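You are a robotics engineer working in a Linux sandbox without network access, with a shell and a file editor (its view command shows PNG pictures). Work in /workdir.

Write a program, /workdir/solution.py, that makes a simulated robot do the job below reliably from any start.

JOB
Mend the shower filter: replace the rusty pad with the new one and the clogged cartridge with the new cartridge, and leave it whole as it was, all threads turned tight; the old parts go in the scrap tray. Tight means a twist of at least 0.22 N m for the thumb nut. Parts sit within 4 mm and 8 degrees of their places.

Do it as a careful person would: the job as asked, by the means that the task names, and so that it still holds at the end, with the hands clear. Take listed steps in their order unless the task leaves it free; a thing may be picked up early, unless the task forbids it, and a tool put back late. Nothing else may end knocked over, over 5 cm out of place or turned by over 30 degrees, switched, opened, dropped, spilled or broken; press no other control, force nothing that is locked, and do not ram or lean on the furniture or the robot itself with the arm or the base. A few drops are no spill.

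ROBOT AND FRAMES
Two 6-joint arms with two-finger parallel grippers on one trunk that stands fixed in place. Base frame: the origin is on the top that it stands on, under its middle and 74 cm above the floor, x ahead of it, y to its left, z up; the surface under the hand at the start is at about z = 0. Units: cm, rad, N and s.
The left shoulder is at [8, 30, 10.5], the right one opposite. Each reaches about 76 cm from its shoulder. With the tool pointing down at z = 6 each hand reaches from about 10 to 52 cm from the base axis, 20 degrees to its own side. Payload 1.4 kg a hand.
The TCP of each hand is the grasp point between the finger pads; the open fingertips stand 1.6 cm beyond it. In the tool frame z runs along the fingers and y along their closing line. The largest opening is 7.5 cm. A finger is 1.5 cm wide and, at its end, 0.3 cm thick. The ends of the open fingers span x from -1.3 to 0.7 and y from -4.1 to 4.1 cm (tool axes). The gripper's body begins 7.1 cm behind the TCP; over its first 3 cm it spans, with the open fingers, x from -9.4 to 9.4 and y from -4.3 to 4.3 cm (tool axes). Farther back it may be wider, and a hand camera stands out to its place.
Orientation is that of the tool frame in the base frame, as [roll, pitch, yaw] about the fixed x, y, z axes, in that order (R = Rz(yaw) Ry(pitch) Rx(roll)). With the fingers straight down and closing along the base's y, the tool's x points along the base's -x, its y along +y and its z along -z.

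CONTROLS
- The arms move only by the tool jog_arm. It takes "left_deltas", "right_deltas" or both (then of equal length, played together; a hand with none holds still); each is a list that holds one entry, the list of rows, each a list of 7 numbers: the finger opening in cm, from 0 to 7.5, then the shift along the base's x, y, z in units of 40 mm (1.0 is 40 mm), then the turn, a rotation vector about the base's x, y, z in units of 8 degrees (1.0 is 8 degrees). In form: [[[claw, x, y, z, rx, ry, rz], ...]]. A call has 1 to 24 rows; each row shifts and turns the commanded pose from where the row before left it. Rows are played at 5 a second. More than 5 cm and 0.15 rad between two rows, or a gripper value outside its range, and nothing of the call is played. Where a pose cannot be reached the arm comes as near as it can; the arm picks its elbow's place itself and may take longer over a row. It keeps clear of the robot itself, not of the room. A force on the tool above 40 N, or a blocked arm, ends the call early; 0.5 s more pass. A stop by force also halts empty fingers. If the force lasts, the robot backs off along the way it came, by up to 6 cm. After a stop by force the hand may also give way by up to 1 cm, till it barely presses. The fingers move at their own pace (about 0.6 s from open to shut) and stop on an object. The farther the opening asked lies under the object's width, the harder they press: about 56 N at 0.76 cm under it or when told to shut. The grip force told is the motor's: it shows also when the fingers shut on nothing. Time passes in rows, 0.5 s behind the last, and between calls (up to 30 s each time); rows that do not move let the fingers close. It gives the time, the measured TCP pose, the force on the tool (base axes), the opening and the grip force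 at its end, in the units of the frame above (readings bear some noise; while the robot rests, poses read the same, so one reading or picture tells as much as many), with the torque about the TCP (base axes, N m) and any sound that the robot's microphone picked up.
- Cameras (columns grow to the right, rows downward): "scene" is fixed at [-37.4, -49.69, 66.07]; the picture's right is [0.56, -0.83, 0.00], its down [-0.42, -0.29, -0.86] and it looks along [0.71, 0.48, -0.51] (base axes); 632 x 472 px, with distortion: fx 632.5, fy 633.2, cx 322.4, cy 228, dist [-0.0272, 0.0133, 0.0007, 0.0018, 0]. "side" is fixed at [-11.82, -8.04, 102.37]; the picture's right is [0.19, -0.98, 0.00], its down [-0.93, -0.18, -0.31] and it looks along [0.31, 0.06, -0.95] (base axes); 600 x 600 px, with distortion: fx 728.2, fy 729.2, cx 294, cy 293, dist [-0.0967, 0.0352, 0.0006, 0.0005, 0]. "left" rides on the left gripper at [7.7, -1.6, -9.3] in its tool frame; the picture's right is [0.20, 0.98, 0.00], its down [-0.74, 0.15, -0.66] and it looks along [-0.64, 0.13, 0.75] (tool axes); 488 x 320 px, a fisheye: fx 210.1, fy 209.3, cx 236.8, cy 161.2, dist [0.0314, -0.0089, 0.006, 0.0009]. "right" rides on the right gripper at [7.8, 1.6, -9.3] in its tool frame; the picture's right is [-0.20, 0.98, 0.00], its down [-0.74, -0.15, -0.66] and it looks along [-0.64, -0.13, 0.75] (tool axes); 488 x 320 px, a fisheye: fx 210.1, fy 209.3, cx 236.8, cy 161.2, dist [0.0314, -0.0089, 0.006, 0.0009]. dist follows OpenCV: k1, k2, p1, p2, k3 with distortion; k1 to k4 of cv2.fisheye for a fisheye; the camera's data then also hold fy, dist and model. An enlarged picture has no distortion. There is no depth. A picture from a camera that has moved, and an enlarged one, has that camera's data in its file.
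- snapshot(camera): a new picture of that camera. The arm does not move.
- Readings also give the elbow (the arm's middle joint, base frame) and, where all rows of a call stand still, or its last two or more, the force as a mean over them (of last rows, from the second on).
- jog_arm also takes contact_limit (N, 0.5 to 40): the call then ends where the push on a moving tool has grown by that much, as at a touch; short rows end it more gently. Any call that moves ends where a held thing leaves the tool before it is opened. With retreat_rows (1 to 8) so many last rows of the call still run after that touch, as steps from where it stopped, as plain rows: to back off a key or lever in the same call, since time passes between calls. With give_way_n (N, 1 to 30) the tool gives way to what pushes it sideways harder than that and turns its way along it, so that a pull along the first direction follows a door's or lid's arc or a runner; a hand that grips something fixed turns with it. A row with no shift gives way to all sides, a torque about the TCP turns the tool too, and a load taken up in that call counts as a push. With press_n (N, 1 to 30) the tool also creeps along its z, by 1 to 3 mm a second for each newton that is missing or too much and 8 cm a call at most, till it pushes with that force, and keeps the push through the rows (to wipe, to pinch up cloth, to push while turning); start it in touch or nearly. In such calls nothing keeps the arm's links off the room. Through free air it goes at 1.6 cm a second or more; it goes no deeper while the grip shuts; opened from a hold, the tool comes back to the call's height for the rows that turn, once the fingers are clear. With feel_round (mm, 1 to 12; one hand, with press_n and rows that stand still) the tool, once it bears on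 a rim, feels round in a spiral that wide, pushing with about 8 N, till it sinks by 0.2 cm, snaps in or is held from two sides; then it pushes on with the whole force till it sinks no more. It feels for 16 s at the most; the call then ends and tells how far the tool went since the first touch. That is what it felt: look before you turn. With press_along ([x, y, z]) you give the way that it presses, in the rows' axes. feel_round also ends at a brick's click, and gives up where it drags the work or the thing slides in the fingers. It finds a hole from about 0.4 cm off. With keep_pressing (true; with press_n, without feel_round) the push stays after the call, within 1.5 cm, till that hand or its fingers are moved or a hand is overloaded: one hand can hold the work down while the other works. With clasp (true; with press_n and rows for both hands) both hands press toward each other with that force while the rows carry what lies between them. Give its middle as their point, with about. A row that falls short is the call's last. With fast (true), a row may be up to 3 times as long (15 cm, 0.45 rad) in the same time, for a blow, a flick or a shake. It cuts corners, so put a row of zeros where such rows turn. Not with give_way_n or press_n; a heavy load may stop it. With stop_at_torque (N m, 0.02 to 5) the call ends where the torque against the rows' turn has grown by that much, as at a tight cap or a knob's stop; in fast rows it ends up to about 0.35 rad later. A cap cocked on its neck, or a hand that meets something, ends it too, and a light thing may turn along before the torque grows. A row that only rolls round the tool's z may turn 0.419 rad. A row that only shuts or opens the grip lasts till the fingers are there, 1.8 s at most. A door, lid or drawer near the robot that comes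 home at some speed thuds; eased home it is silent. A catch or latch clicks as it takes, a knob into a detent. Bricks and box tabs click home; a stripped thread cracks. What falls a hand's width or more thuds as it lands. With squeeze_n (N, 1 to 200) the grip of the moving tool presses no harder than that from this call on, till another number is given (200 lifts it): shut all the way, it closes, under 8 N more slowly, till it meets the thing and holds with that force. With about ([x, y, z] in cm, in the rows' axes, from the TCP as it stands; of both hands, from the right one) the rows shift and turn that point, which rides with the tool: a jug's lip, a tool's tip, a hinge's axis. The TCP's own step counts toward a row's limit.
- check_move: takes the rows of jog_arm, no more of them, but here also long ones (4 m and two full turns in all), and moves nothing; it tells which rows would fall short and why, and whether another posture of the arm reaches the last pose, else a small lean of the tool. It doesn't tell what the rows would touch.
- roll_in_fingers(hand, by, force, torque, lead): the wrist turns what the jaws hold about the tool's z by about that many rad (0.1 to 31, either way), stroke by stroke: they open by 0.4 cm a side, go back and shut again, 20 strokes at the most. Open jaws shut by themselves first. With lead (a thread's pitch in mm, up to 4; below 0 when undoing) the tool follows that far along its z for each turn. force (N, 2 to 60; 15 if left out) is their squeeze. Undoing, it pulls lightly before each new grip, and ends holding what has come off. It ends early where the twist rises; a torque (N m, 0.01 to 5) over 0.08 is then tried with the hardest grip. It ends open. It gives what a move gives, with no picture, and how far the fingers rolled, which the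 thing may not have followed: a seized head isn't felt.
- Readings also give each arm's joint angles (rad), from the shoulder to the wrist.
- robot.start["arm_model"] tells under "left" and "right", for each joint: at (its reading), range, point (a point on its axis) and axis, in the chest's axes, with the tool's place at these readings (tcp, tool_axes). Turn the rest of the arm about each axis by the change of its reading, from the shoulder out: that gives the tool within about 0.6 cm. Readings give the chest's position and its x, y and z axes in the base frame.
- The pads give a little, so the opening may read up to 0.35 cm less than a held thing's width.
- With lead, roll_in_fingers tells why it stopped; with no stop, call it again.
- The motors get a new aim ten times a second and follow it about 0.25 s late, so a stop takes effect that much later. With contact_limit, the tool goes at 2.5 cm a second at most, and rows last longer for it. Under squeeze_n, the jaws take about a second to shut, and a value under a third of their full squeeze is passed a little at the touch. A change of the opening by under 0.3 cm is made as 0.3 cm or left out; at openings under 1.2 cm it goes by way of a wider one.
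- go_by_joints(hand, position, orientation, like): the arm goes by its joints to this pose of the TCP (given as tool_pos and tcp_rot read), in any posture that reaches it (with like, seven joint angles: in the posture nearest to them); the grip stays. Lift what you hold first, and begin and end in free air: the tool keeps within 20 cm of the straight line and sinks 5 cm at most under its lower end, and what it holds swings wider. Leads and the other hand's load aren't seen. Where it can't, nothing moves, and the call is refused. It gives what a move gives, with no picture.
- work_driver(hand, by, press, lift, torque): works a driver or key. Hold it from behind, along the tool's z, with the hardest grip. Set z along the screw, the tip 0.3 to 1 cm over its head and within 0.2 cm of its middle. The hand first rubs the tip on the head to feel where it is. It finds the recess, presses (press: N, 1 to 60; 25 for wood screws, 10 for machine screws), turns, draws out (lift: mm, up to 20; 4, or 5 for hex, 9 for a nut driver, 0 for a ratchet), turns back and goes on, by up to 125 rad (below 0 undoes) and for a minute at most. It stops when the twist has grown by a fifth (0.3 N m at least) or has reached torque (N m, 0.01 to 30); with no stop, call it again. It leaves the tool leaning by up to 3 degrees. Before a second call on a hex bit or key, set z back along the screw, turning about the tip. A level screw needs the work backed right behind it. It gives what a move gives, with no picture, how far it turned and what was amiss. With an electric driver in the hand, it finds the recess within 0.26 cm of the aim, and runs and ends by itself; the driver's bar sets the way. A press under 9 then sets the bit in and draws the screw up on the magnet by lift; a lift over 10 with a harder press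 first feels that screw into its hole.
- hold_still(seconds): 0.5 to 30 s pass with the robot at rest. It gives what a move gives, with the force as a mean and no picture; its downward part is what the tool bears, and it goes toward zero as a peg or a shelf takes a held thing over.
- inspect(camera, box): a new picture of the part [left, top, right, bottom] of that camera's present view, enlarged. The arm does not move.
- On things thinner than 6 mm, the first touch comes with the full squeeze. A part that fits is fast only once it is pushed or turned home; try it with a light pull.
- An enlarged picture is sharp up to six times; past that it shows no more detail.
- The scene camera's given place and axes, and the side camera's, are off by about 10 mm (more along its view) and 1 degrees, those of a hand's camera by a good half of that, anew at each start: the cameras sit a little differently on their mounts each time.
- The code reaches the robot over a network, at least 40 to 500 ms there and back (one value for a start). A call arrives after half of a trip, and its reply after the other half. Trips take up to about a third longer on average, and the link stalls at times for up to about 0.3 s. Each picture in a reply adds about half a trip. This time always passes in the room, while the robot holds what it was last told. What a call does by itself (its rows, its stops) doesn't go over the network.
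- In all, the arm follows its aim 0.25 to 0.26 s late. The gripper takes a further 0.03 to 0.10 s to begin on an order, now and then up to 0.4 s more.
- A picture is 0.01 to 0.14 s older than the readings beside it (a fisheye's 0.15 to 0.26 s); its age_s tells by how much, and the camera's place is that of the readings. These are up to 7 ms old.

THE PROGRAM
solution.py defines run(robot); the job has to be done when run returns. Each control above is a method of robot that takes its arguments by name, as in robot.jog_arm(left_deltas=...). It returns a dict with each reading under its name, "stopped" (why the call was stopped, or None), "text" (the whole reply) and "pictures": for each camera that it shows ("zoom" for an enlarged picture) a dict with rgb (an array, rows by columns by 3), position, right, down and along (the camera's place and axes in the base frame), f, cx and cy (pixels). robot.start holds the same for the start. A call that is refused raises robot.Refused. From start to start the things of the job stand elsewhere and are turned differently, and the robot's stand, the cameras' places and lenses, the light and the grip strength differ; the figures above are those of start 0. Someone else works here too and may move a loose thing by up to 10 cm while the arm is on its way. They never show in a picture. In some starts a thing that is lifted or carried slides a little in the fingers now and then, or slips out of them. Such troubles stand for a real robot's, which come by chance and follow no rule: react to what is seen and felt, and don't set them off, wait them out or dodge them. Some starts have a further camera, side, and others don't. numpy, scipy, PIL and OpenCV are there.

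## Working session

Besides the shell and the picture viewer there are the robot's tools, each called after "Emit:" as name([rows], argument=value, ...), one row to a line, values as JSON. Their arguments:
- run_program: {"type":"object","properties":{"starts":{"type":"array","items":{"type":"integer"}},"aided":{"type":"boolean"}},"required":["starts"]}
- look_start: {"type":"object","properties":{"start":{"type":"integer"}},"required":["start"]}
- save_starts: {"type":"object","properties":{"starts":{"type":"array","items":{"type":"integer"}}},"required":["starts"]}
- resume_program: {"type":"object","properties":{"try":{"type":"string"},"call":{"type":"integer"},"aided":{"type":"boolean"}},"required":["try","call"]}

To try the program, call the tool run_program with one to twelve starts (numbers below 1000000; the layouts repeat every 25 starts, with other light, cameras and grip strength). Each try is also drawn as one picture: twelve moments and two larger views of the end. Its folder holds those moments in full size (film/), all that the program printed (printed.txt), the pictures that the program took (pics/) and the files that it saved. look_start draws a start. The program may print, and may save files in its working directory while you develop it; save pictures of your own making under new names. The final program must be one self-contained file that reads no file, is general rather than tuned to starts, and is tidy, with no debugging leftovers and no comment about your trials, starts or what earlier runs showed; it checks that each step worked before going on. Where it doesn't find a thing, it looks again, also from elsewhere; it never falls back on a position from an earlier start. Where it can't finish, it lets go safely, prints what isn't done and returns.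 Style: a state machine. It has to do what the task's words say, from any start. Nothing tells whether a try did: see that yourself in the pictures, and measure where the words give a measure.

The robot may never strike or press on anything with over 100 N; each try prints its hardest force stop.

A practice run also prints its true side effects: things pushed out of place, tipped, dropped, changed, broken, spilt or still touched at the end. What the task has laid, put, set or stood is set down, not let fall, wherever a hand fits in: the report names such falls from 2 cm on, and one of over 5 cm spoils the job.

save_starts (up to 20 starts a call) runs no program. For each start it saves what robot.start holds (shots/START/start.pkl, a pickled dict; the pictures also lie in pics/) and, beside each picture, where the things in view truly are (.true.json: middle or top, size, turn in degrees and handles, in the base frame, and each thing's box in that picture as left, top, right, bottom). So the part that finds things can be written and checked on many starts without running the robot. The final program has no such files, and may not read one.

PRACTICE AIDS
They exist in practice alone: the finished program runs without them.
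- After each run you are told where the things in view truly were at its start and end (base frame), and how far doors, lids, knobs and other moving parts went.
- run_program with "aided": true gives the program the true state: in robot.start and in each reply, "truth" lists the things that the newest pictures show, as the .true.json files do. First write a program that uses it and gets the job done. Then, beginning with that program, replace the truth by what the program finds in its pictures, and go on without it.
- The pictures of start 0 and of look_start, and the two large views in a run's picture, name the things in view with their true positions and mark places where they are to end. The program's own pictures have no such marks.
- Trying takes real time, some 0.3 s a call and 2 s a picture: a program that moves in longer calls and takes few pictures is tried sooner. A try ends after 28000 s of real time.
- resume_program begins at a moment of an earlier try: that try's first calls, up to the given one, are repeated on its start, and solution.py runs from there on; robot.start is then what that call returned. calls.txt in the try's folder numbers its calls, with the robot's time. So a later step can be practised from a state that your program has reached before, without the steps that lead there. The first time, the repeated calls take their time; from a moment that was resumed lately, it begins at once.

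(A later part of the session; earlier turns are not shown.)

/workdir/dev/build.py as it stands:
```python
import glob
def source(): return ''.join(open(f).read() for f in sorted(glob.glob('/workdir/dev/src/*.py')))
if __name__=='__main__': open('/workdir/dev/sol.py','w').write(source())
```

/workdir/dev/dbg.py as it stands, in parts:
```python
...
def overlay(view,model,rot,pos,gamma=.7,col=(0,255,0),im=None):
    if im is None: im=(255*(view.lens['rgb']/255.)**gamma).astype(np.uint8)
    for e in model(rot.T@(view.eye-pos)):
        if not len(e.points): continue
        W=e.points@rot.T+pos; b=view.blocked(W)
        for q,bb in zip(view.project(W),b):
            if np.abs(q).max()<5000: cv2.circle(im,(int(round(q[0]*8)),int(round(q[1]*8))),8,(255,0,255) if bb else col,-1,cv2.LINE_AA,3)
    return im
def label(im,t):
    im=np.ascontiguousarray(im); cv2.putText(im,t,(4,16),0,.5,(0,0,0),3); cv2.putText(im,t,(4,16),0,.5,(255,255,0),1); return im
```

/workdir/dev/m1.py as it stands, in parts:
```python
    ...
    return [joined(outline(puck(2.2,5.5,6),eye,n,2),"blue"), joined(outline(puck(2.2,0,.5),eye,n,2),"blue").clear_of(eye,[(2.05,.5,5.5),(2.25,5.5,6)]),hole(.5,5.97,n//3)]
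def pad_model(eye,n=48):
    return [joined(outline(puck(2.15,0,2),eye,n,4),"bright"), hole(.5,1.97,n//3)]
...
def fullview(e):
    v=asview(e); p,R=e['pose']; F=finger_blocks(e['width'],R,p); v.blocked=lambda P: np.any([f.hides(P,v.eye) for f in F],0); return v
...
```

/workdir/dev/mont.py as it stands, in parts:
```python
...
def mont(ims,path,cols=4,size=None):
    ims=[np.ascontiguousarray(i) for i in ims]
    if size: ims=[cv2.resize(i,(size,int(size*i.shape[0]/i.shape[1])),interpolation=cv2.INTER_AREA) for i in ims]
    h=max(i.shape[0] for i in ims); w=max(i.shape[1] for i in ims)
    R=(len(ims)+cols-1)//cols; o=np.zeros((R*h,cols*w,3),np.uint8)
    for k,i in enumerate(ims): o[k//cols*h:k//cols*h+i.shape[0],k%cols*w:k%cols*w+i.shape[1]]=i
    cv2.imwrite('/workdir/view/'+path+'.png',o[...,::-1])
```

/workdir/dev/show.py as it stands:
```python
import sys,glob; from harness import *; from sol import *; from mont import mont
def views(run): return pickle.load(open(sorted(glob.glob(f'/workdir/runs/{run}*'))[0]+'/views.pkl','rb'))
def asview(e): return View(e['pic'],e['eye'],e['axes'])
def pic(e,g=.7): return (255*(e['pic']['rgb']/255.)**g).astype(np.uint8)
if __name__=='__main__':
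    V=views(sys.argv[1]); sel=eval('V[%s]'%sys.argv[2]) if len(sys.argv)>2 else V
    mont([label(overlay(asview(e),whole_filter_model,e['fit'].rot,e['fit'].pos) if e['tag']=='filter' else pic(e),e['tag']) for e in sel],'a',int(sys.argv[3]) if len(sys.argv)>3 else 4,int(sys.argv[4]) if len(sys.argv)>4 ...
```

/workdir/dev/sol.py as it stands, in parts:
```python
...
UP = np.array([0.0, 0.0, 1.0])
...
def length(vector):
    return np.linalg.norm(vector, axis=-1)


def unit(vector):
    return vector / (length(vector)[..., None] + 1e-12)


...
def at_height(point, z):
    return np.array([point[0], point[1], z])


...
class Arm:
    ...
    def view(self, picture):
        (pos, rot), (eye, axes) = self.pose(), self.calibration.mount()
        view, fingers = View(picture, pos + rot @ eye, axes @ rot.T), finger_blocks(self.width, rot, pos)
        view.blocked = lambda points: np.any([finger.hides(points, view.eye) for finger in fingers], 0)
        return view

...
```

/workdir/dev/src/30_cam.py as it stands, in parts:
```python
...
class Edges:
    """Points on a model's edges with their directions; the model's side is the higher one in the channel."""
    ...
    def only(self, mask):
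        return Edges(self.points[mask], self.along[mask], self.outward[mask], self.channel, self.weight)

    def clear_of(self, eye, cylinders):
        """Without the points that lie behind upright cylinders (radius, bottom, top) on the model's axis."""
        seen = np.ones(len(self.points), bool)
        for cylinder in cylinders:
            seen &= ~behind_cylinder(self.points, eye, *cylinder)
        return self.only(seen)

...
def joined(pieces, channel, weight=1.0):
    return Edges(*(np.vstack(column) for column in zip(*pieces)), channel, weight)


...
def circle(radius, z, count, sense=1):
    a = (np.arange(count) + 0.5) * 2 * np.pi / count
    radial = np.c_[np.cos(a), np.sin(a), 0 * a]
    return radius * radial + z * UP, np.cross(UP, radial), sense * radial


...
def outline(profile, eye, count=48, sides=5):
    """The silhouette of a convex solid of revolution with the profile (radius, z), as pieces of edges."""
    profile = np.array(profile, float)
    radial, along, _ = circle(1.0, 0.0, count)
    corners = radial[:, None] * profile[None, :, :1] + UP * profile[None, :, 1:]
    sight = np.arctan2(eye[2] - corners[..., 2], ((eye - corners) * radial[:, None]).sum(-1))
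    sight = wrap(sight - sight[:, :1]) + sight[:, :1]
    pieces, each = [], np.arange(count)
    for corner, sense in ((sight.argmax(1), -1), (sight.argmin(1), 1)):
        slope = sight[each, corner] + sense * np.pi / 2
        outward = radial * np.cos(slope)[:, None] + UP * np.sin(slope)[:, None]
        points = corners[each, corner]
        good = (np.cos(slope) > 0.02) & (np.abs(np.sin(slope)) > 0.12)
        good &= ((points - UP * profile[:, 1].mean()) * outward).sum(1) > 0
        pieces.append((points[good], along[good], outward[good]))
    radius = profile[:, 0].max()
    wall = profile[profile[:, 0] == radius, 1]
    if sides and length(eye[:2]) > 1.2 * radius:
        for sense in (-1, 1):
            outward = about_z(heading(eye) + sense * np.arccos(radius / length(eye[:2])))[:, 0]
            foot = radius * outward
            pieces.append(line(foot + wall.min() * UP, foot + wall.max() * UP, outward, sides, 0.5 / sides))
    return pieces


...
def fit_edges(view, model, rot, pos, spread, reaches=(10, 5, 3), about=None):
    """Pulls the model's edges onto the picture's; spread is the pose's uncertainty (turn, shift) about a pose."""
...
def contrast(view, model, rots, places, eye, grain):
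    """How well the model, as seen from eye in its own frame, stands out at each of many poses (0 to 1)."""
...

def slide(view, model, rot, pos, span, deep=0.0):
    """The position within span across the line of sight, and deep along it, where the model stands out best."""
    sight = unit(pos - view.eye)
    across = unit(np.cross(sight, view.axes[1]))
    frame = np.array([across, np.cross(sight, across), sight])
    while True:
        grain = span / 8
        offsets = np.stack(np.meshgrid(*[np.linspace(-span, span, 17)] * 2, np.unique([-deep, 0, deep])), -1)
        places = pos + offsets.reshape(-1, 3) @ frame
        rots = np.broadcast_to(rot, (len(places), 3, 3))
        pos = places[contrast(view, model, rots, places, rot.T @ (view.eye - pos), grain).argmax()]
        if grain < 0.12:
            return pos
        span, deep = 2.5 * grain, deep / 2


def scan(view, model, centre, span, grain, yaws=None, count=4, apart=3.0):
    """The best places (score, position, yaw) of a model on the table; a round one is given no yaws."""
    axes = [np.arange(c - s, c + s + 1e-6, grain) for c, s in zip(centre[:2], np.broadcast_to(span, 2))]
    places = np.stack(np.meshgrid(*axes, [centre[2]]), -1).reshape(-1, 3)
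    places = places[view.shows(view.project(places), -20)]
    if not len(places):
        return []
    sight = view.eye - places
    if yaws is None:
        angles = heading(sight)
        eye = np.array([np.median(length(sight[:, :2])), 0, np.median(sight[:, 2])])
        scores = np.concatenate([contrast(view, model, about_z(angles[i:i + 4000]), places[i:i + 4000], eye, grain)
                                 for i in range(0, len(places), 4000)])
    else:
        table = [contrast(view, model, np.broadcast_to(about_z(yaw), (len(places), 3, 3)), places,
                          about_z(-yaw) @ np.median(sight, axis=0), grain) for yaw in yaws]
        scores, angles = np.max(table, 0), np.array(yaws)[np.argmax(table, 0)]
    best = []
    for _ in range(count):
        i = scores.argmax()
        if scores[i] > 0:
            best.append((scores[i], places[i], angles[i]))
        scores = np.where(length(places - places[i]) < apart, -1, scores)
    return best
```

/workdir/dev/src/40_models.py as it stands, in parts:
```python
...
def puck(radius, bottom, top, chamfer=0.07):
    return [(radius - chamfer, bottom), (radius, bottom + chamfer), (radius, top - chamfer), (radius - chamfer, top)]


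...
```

```bash
cd /workdir/dev; python3 - <<'E'
p='src/30_cam.py'; s=open(p).read()
s=s.replace('(np.abs(np.sin(slope)) > 0.12)','(np.abs(np.sin(slope)) > 0.03)')
a=s.index('def slide('); b=s.index('def scan(')
s=s[:a]+'''def slide(view, model, rot, pos, span, deep=0.0, frame=None):
    """The position where the model stands out best, within span along two axes of a frame and deep along its third,
    which is the line of sight unless told otherwise."""
    if frame is None:
        sight = unit(pos - view.eye)
        across = unit(np.cross(sight, view.axes[1]))
        frame = np.array([across, np.cross(sight, across), sight])
    while True:
        grain = span / 8
        offsets = np.stack(np.meshgrid(*[np.linspace(-span, span, 17)] * 2, np.unique([-deep, 0, deep])), -1)
        places = pos + offsets.reshape(-1, 3) @ frame
        rots = np.broadcast_to(rot, (len(places), 3, 3))
        pos = places[contrast(view, model, rots, places, rot.T @ (view.eye - pos), grain).argmax()]
        if grain < 0.12:
            return pos
        span, deep = 2.5 * grain, deep / 2


'''+s[b:]
open(p,'w').write(s)
p='src/40_models.py'; s=open(p).read()
s=s[:s.index('def pad_model')]
s+='''def rim(radius, z, eye, count, near, sense=1):
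    """The half of a circle that is near the eye, or far from it."""
    points, along, outward = circle(radius, z, count, sense)
    facing = points[:, :2] @ unit(eye[:2]) / radius
    keep = facing > 0.2 if near else facing < -0.2
    return points[keep], along[keep], outward[keep]


def hole(radius, z, eye, count, channel="bright", weight=0.5):
    """A bore's mouth, which shows only from its own side."""
    edges = joined([circle(radius, z, count // 3, -1)], channel, weight)
    return edges.only(np.full(len(edges.points), eye[2] > z + 0.2 * length(eye[:2])))


def nut_model(eye, count=48):
    return [joined(outline(puck(1.77, 0.5, 1.8, 0.1), eye, count, count // 12), "dark"),
            hole(0.42, 1.75, eye, count, weight=1.0)]


def ring_model(eye, count=48):
    return [joined(outline(puck(1.3, 0, 0.9), eye, count, count // 12), "red"), hole(0.5, 0.87, eye, count, "any")]


def disc_model(eye, count=48):
    return [joined(outline(puck(2.21, 0, 1.2), eye, count, count // 12), "green"), hole(0.5, 1.17, eye, count)]


def bell_model(eye, count=48):
    top = joined(outline(puck(2.55, 0, 10.15), eye, count, 0), "tint")
    return [joined([rim(2.92, 0, eye, count, True), rim(2.5, 0, eye, count, False, -1)], "tint"),
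            top.only(top.points[:, 2] > 5)]


def cartridge_model(channel):
    def model(eye, count=48):
        foot = joined(outline(puck(2.2, 0, 0.5), eye, count, 1), channel)
        return [joined(outline(puck(2.2, 5.5, 6.0), eye, count, 1), channel), hole(0.5, 5.97, eye, count),
                foot.clear_of(eye, [(2.05, 0.5, 5.5), (2.25, 5.5, 6.0)])]
    return model


def new_pad_model(eye, count=48):
    return [joined([circle(2.1, 1.97, count)], "bright"), hole(0.5, 1.97, eye, count, weight=1.0)]


def rusty_pad_model(eye, count=48):
    return [joined(outline(puck(2.15, 0, 2), eye, count, count // 12), "any"), hole(0.5, 1.97, eye, count, weight=1.0)]


def squashed(model, scale):
    return lambda eye: [Edges(e.points * scale, e.along * scale, e.outward, e.channel, e.weight) for e in model(eye)]


'''
open(p,'w').write(s)
E
python3 build.py; cat > m7.py <<'E'
from show import *
from m1 import fullview
M={'thumb nut':nut_model,'sealing ring':ring_model,'spreader disc':disc_model,'new cartridge':cartridge_model('blue'),'clogged cartridge':cartridge_model('blue'),'new pad':new_pad_model,'rusty pad':rusty_pad_model,'filter bell':bell_model}
H={'thumb nut':1.8,'sealing ring':.9,'spreader disc':1.2,'new cartridge':6,'clogged cartridge':6,'new pad':2,'rusty pad':2,'filter bell':10.2}
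def reaches(v,pos): return [max(3,round(k*v.f/length(pos-v.eye))) for k in (.3,.16,.09)]
def inhand(v,m,e,scale=None):
    p,R=e['pose']; y=unit(at_height(R[:,1],0)); F=np.c_[np.cross(y,UP),y,UP]
    if scale is not None: m=squashed(m,scale)
    base=e['base']-R[:,1]*((e['base']-p)@R[:,1])
    S=np.kron(np.eye(2),F); C=S@np.diag(np.array([.03,.12,.001,1,.12,.7])**2)@S.T
    s=slide(v,m,F,base,1.0,frame=F.T[[0,2,1]]); return m,fit_edges(v,m,F,s,C,reaches(v,base),about=(F,base))
if __name__=='__main__':
    V=views('013')+views('014')+views('017')+views('018'); ims=[]
    for e in V:
        n=e.get('name')
        if n not in M or not any(e['tag'].endswith(t) for t in sys.argv[1].split(',')): continue
        v=fullview(e); m=M[n]; T=np.array(e['truth']['centre']); p,R=e['pose']
        held=any(e['tag'].endswith(t) for t in ('held','beside','over table',' on','seated'))
        if held: m,f=inhand(v,m,e,np.array([1.0,(e['width']+.1)/4.3,1]) if 'pad' in n else None)
        else:
            s=slide(v,m,np.eye(3),e['base'],2.5,frame=np.eye(3)); f=fit_edges(v,m,np.eye(3),s,[.015,.015,.001,2,2,.3],reaches(v,s),about=(np.eye(3),e['base']))
        c=f.pos+f.rot@UP*H[n]/2
        print('%-28s'%e['tag'],'%.2f'%f.score,'fit-true',c-T,'nom-true',e['base']+H[n]/2*UP-T,'tool',R.T@(c-p),'tilt',np.degrees(f.rot[:2,2]),e['truth']['tilt'],np.array(f.shares),f.count)
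        ims.append(label(overlay(v,m,f.rot,f.pos),e['tag']))
    mont(ims,'a',7,270)
E
python3 m7.py "held,beside,over table, on"
```

```text
thumb nut held               0.91 fit-true [ 0.15 -0.21  0.02] nom-true [ 0.14 -0.01 -0.09] tool [0.28 0.06 1.41] tilt [ 0.52 -0.65] 1 [0.88 1.  ] 65
thumb nut over table         0.63 fit-true [-0.08 -0.42  0.06] nom-true [-0.16 -0.22 -0.08] tool [0.28 0.06 1.39] tilt [ 1.38 -1.2 ] 1 [0.61 0.69] 65
sealing ring held            0.84 fit-true [ 0.04  0.08 -0.12] nom-true [ 0.09 -0.02 -0.07] tool [0.11 0.03 1.41] tilt [-0.34  0.24] 1 [0.96 0.5 ] 64
sealing ring over table      0.83 fit-true [-0.82 -0.89 -0.13] nom-true [-0.87 -0.98 -0.11] tool [0.13 0.03 1.38] tilt [-0.01  0.53] 0 [0.96 0.44] 64
filter bell held             0.65 fit-true [ 0.19 -0.06 -0.57] nom-true [ 0.12 -0.1  -0.09] tool [0.88 0.01 2.49] tilt [-2.43 -3.08] 1 [0.67 0.63] 69
filter bell over table       0.93 fit-true [-1.4  -0.49 -0.03] nom-true [-1.39 -0.52 -0.04] tool [0.7  0.06 2.03] tilt [0.1  0.62] 1 [0.93 0.93] 69
spreader disc held           0.86 fit-true [-0.02 -0.07  0.04] nom-true [ 0.13  0.08 -0.04] tool [0.26 0.04 1.28] tilt [ 0.23 -0.3 ] 0 [0.96 0.56] 66
spreader disc over table     0.85 fit-true [-0.74 -0.63  0.13] nom-true [-0.51 -0.56  0.03] tool [0.28 0.05 1.25] tilt [ 0.81 -0.02] 1 [0.94 0.56] 65
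clogged cartridge held       0.82 fit-true [ 0.   -0.02 -0.04] nom-true [ 0.1   0.04 -0.09] tool [0.63 0.05 2.31] tilt [-0.52 -0.39] 0 [0.91 0.38 0.93] 88
clogged cartridge over table 0.84 fit-true [ 0.04 -0.25  0.22] nom-true [ 0.14 -0.13  0.17] tool [0.63 0.04 2.31] tilt [-0.63 -0.97] 0 [0.93 0.44 0.93] 88
rusty pad held               0.98 fit-true [ 0.06 -0.06 -0.11] nom-true [ 0.14 -0.03 -0.12] tool [-0.27  0.05  0.91] tilt [-0.65  0.32] 1 [0.98 1.  ] 62
rusty pad over table         1.00 fit-true [-0.37  0.04  0.38] nom-true [-0.39  0.1   0.4 ] tool [-0.29  0.04  0.94] tilt [-0.12  0.72] 1 [1. 1.] 61
new pad held                 1.00 fit-true [-0.13 -0.05  0.13] nom-true [ 0.02 -0.14 -0.02] tool [-0.05  0.03  0.88] tilt [-0.04  2.86] 0 [1. 1.] 61
new pad beside               1.00 fit-true [ 0.08 -0.14  0.02] nom-true [ 0.24 -0.24 -0.13] tool [-0.05  0.03  0.88] tilt [-0.08  2.63] 1 [1. 1.] 61
new pad on                   0.87 fit-true [-0.02 -0.05  0.12] nom-true [ 0.09 -0.07  0.02] tool [-0.15  0.05  0.9 ] tilt [-3.58  7.9 ] 8 [0.82 1.  ] 61
new cartridge held           0.84 fit-true [-0.49 -0.46 -0.08] nom-true [-0.61 -0.55 -0.04] tool [0.41 0.02 2.51] tilt [-0.21  0.76] 1 [0.93 0.5  0.89] 89
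new cartridge beside         0.85 fit-true [ 0.17 -0.19 -0.01] nom-true [ 0.19 -0.34  0.03] tool [0.4  0.02 2.52] tilt [-0.9   0.16] 1 [0.96 0.5  0.89] 89
new cartridge on             0.87 fit-true [ 0.02 -0.08  0.01] nom-true [ 0.05 -0.23  0.05] tool [0.41 0.02 2.52] tilt [-1.02  0.06] 1 [0.96 0.5  0.93] 89
spreader disc held           0.88 fit-true [-0.74 -0.36  0.1 ] nom-true [-0.67 -0.39  0.01] tool [0.01 0.04 1.3 ] tilt [0.48 0.65] 0 [0.98 0.56] 64
spreader disc beside         0.88 fit-true [ 0.12 -0.18  0.09] nom-true [ 0.14 -0.11 -0.  ] tool [0.01 0.04 1.3 ] tilt [-0.42  0.87] 1 [0.98 0.56] 64
spreader disc on             0.83 fit-true [-0.06 -0.13 -0.01] nom-true [-0.04 -0.06 -0.1 ] tool [0.01 0.04 1.3 ] tilt [-0.69  0.33] 1 [0.98 0.38] 64
filter bell held             0.86 fit-true [-1.42 -0.5  -0.02] nom-true [-1.63 -0.36 -0.06] tool [ 0.26 -0.02  1.92] tilt [0.32 0.25] 1 [0.98 0.67] 69
filter bell beside           0.87 fit-true [ 0.09 -0.13 -0.12] nom-true [ 0.14 -0.38 -0.16] tool [0.26 0.05 1.92] tilt [-1.37  0.34] 1 [0.95 0.74] 69
filter bell on               0.54 fit-true [ 0.17  0.07 -0.52] nom-true [ 0.09 -0.24 -0.08] tool [ 0.38 -0.    2.42] tilt [-2.91 -2.99] 1 [0.57 0.48] 69
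sealing ring held            0.80 fit-true [-0.87 -0.67  0.  ] nom-true [-0.93 -0.68  0.04] tool [0.03 0.03 1.63] tilt [0.64 0.12] 0 [0.93 0.44] 60
sealing ring beside          0.80 fit-true [-0.01 -0.05 -0.03] nom-true [-0.  -0.1  0. ] tool [0.04 0.04 1.62] tilt [-0.44 -0.02] 1 [0.93 0.44] 60
sealing ring on              0.83 fit-true [ 0.01 -0.02  0.02] nom-true [ 0.02 -0.06  0.05] tool [0.06 0.03 1.61] tilt [3.28 6.11] 7 [0.84 0.81] 59
thumb nut held               0.58 fit-true [-0.16 -0.37  0.15] nom-true [-0.17 -0.04  0.04] tool [0.31 0.06 1.26] tilt [ 1.5  -2.15] 0 [0.57 0.62] 65
thumb nut beside             0.91 fit-true [-0.08 -0.17  0.08] nom-true [ 0.21 -0.05 -0.01] tool [0.31 0.05 1.29] tilt [-1.31  0.13] 2 [0.88 1.  ] 65
thumb nut on                 0.94 fit-true [-0.02 -0.24  0.07] nom-true [ 0.31 -0.06 -0.04] tool [0.34 0.06 1.25] tilt [-1.91 -1.79] 2 [0.94 0.94] 65
```

View /workdir/view/a.png

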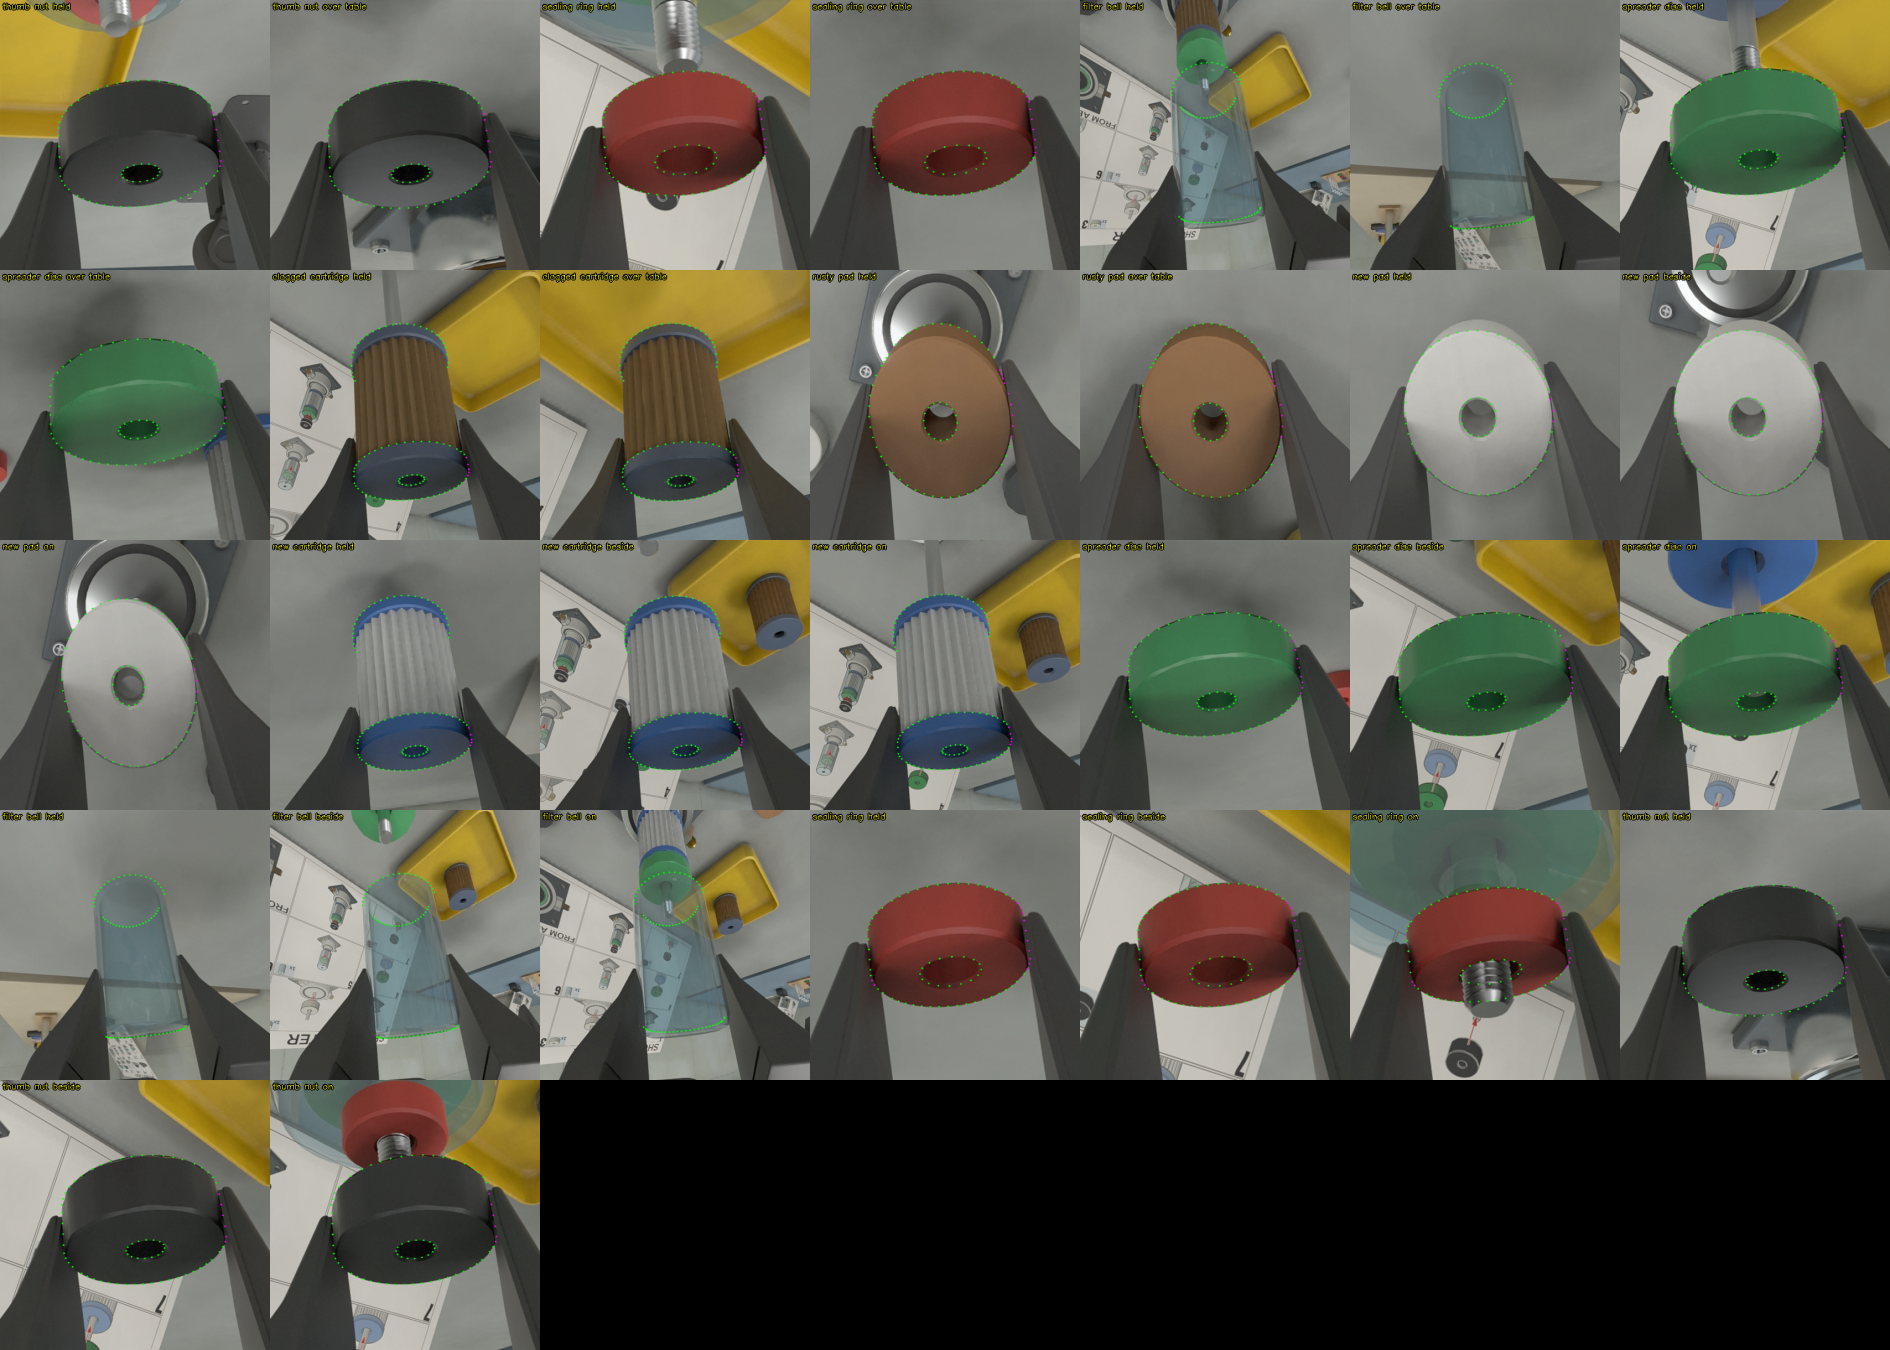

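```bash
cd /workdir/dev; python3 m7.py "before,left,open"
```

```text
thumb nut left               0.88 fit-true [-0.21 -0.21  0.15] nom-true [-0.4 -0.1  0. ] tool [ 1.56 -0.08  4.48] tilt [ 1.02 -1.96] 0 [0.86 0.94] 72
sealing ring before          0.89 fit-true [-0.05 -0.06 -0.06] nom-true [-0.    0.   -0.05] tool [1.38 0.18 4.08] tilt [0.16 0.03] 0 [0.91 0.81] 70
sealing ring open            0.89 fit-true [ 0.01 -0.08 -0.06] nom-true [-0.    0.   -0.05] tool [ 0.23 -0.13  1.58] tilt [0.3  0.19] 0 [0.91 0.81] 71
sealing ring left            0.87 fit-true [-0.91 -0.79 -0.07] nom-true [-1.1  -0.9  -0.05] tool [1.06 0.08 4.11] tilt [0.26 0.1 ] 0 [1.   0.44] 71
filter bell before           0.46 fit-true [-0.09  0.01 -0.01] nom-true [-0.  0.  0.] tool [4.65 0.51 8.79] tilt [-0.43  0.16] 0 [0.33 0.67] 69
filter bell open             0.24 fit-true [-1.74 -1.56 -0.13] nom-true [-0.  0.  0.] tool [2.82 0.55 1.09] tilt [-0.07  0.05] 0 [0.07 0.5 ] 70
filter bell left             0.72 fit-true [-1.44 -0.6  -0.1 ] nom-true [-1.5 -0.3  0. ] tool [ 4.19 -0.06  8.3 ] tilt [-0.27  0.07] 0 [0.74 0.7 ] 69
spreader disc before         0.83 fit-true [ 0.01 -0.05  0.05] nom-true [0.1 0.1 0. ] tool [2.5  0.04 6.3 ] tilt [-0.2 -0.6] 0 [0.95 0.44] 72
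spreader disc open           0.85 fit-true [-0.03 -0.05  0.05] nom-true [0.1 0.1 0. ] tool [ 0.4  -0.01  1.41] tilt [ 0.06 -0.44] 0 [0.93 0.56] 72
spreader disc left           0.85 fit-true [-0.66 -0.58  0.06] nom-true [-0.7 -0.4  0. ] tool [ 1.37 -0.35  4.23] tilt [-0.46 -0.05] 0 [0.91 0.62] 72
clogged cartridge before     0.79 fit-true [-0.05 -0.03  0.03] nom-true [0.1 0.1 0. ] tool [3.79 0.25 9.18] tilt [-0.22 -0.63] 0 [0.9  0.25 0.9 ] 95
clogged cartridge open       0.80 fit-true [-0.   -0.04  0.03] nom-true [0.1 0.1 0. ] tool [0.74 0.04 2.43] tilt [-0.58 -0.74] 0 [0.9  0.44 0.83] 95
clogged cartridge left       0.86 fit-true [ 0.01 -0.14  0.24] nom-true [ 0.1 -0.1  0. ] tool [2.11 0.08 6.14] tilt [-0.48 -1.07] 0 [0.96 0.5  0.89] 91
rusty pad before             0.82 fit-true [ 0.   -0.28  0.02] nom-true [0.1 0.  0. ] tool [-5.04 -0.45 13.24] tilt [0.59 0.38] 0 [0.94 0.44] 66
rusty pad open               0.83 fit-true [-0.07 -0.09  0.13] nom-true [0.1 0.  0. ] tool [-0.47 -0.36  1.13] tilt [0.7  0.26] 0 [0.92 0.5 ] 69
rusty pad left               1.00 fit-true [-0.38 -0.03  0.4 ] nom-true [-0.5 -0.1  0. ] tool [-1.44  0.4   3.45] tilt [0.42 0.08] 0 [1. 1.] 68
new pad before               1.00 fit-true [-0.19  0.07  0.41] nom-true [-0.3 -0.2  0. ] tool [-0.89 -0.03  4.  ] tilt [ 0.27 -0.37] 0 [1. 1.] 64
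new pad open                 1.00 fit-true [-0.24  0.09  0.31] nom-true [-0.3 -0.2  0. ] tool [0.07 0.26 0.85] tilt [0.51 0.13] 0 [1. 1.] 64
new pad left                 0.62 fit-true [-0.28  0.01  0.47] nom-true [-0.1  0.   0. ] tool [-3.64  1.64 12.02] tilt [-0.21 -0.  ] 0 [0.69 0.44] 64
new cartridge before         0.84 fit-true [-0.49 -0.36 -0.05] nom-true [-0.6 -0.5  0. ] tool [ 2.24 -0.01  6.21] tilt [-0.38  0.31] 0 [1.   0.38 0.81] 91
new cartridge open           0.86 fit-true [-0.5  -0.49 -0.05] nom-true [-0.6 -0.5  0. ] tool [ 0.41 -0.06  2.53] tilt [-0.45  0.6 ] 0 [0.96 0.5  0.89] 92
new cartridge left           0.78 fit-true [ 0.01 -0.09 -0.  ] nom-true [-0.  -0.1  0. ] tool [ 5.19 -0.24 12.11] tilt [-0.3  -0.35] 0 [0.92 0.06 0.93] 95
spreader disc before         0.81 fit-true [-0.79 -0.31  0.07] nom-true [-0.8 -0.5  0. ] tool [1.2  0.09 4.08] tilt [0.43 0.52] 0 [0.87 0.62] 70
spreader disc open           0.82 fit-true [-0.8  -0.4   0.08] nom-true [-0.8 -0.5  0. ] tool [0.1  0.1  1.38] tilt [0.83 0.46] 0 [0.89 0.56] 71
spreader disc left           0.76 fit-true [ 0.08 -0.15  0.05] nom-true [-0.  -0.1  0. ] tool [ 1.87 -0.    5.42] tilt [-0.29 -0.11] 0 [0.84 0.5 ] 72
filter bell before           0.71 fit-true [-1.52 -0.7  -0.07] nom-true [-1.4 -0.3  0. ] tool [ 3.37 -0.46  8.36] tilt [-0.04  0.27] 0 [0.74 0.67] 69
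filter bell open             0.78 fit-true [-1.43 -0.51  0.05] nom-true [-1.4 -0.3  0. ] tool [ 0.26 -0.23  1.94] tilt [0.04 0.54] 0 [0.76 0.81] 69
filter bell left             0.40 fit-true [ 0.02 -0.1   0.1 ] nom-true [-0.1  0.   0. ] tool [ 6.76 -0.16 12.53] tilt [-0.36  0.22] 0 [0.13 0.7 ] 58
sealing ring before          0.87 fit-true [-0.94 -0.85 -0.15] nom-true [-1.   -0.9  -0.05] tool [ 1.36 -0.08  4.56] tilt [0.27 0.27] 0 [1.   0.44] 71
sealing ring open            0.89 fit-true [-0.91 -0.77 -0.08] nom-true [-1.   -0.9  -0.05] tool [0.05 0.16 1.64] tilt [0.45 0.06] 0 [1.  0.5] 71
sealing ring left            0.85 fit-true [-0.16 -0.03 -0.04] nom-true [-0.   -0.1  -0.05] tool [1.16 0.08 3.52] tilt [0.19 0.02] 0 [0.91 0.62] 71
thumb nut before             0.83 fit-true [-0.1  -0.41  0.09] nom-true [-0.3 -0.2  0. ] tool [ 1.65 -0.11  4.15] tilt [ 0.79 -1.67] 0 [0.8  0.94] 71
thumb nut open               0.83 fit-true [-0.12 -0.42  0.05] nom-true [-0.3 -0.2  0. ] tool [ 0.32 -0.18  1.46] tilt [ 0.42 -1.1 ] 0 [0.78 1.  ] 71
```

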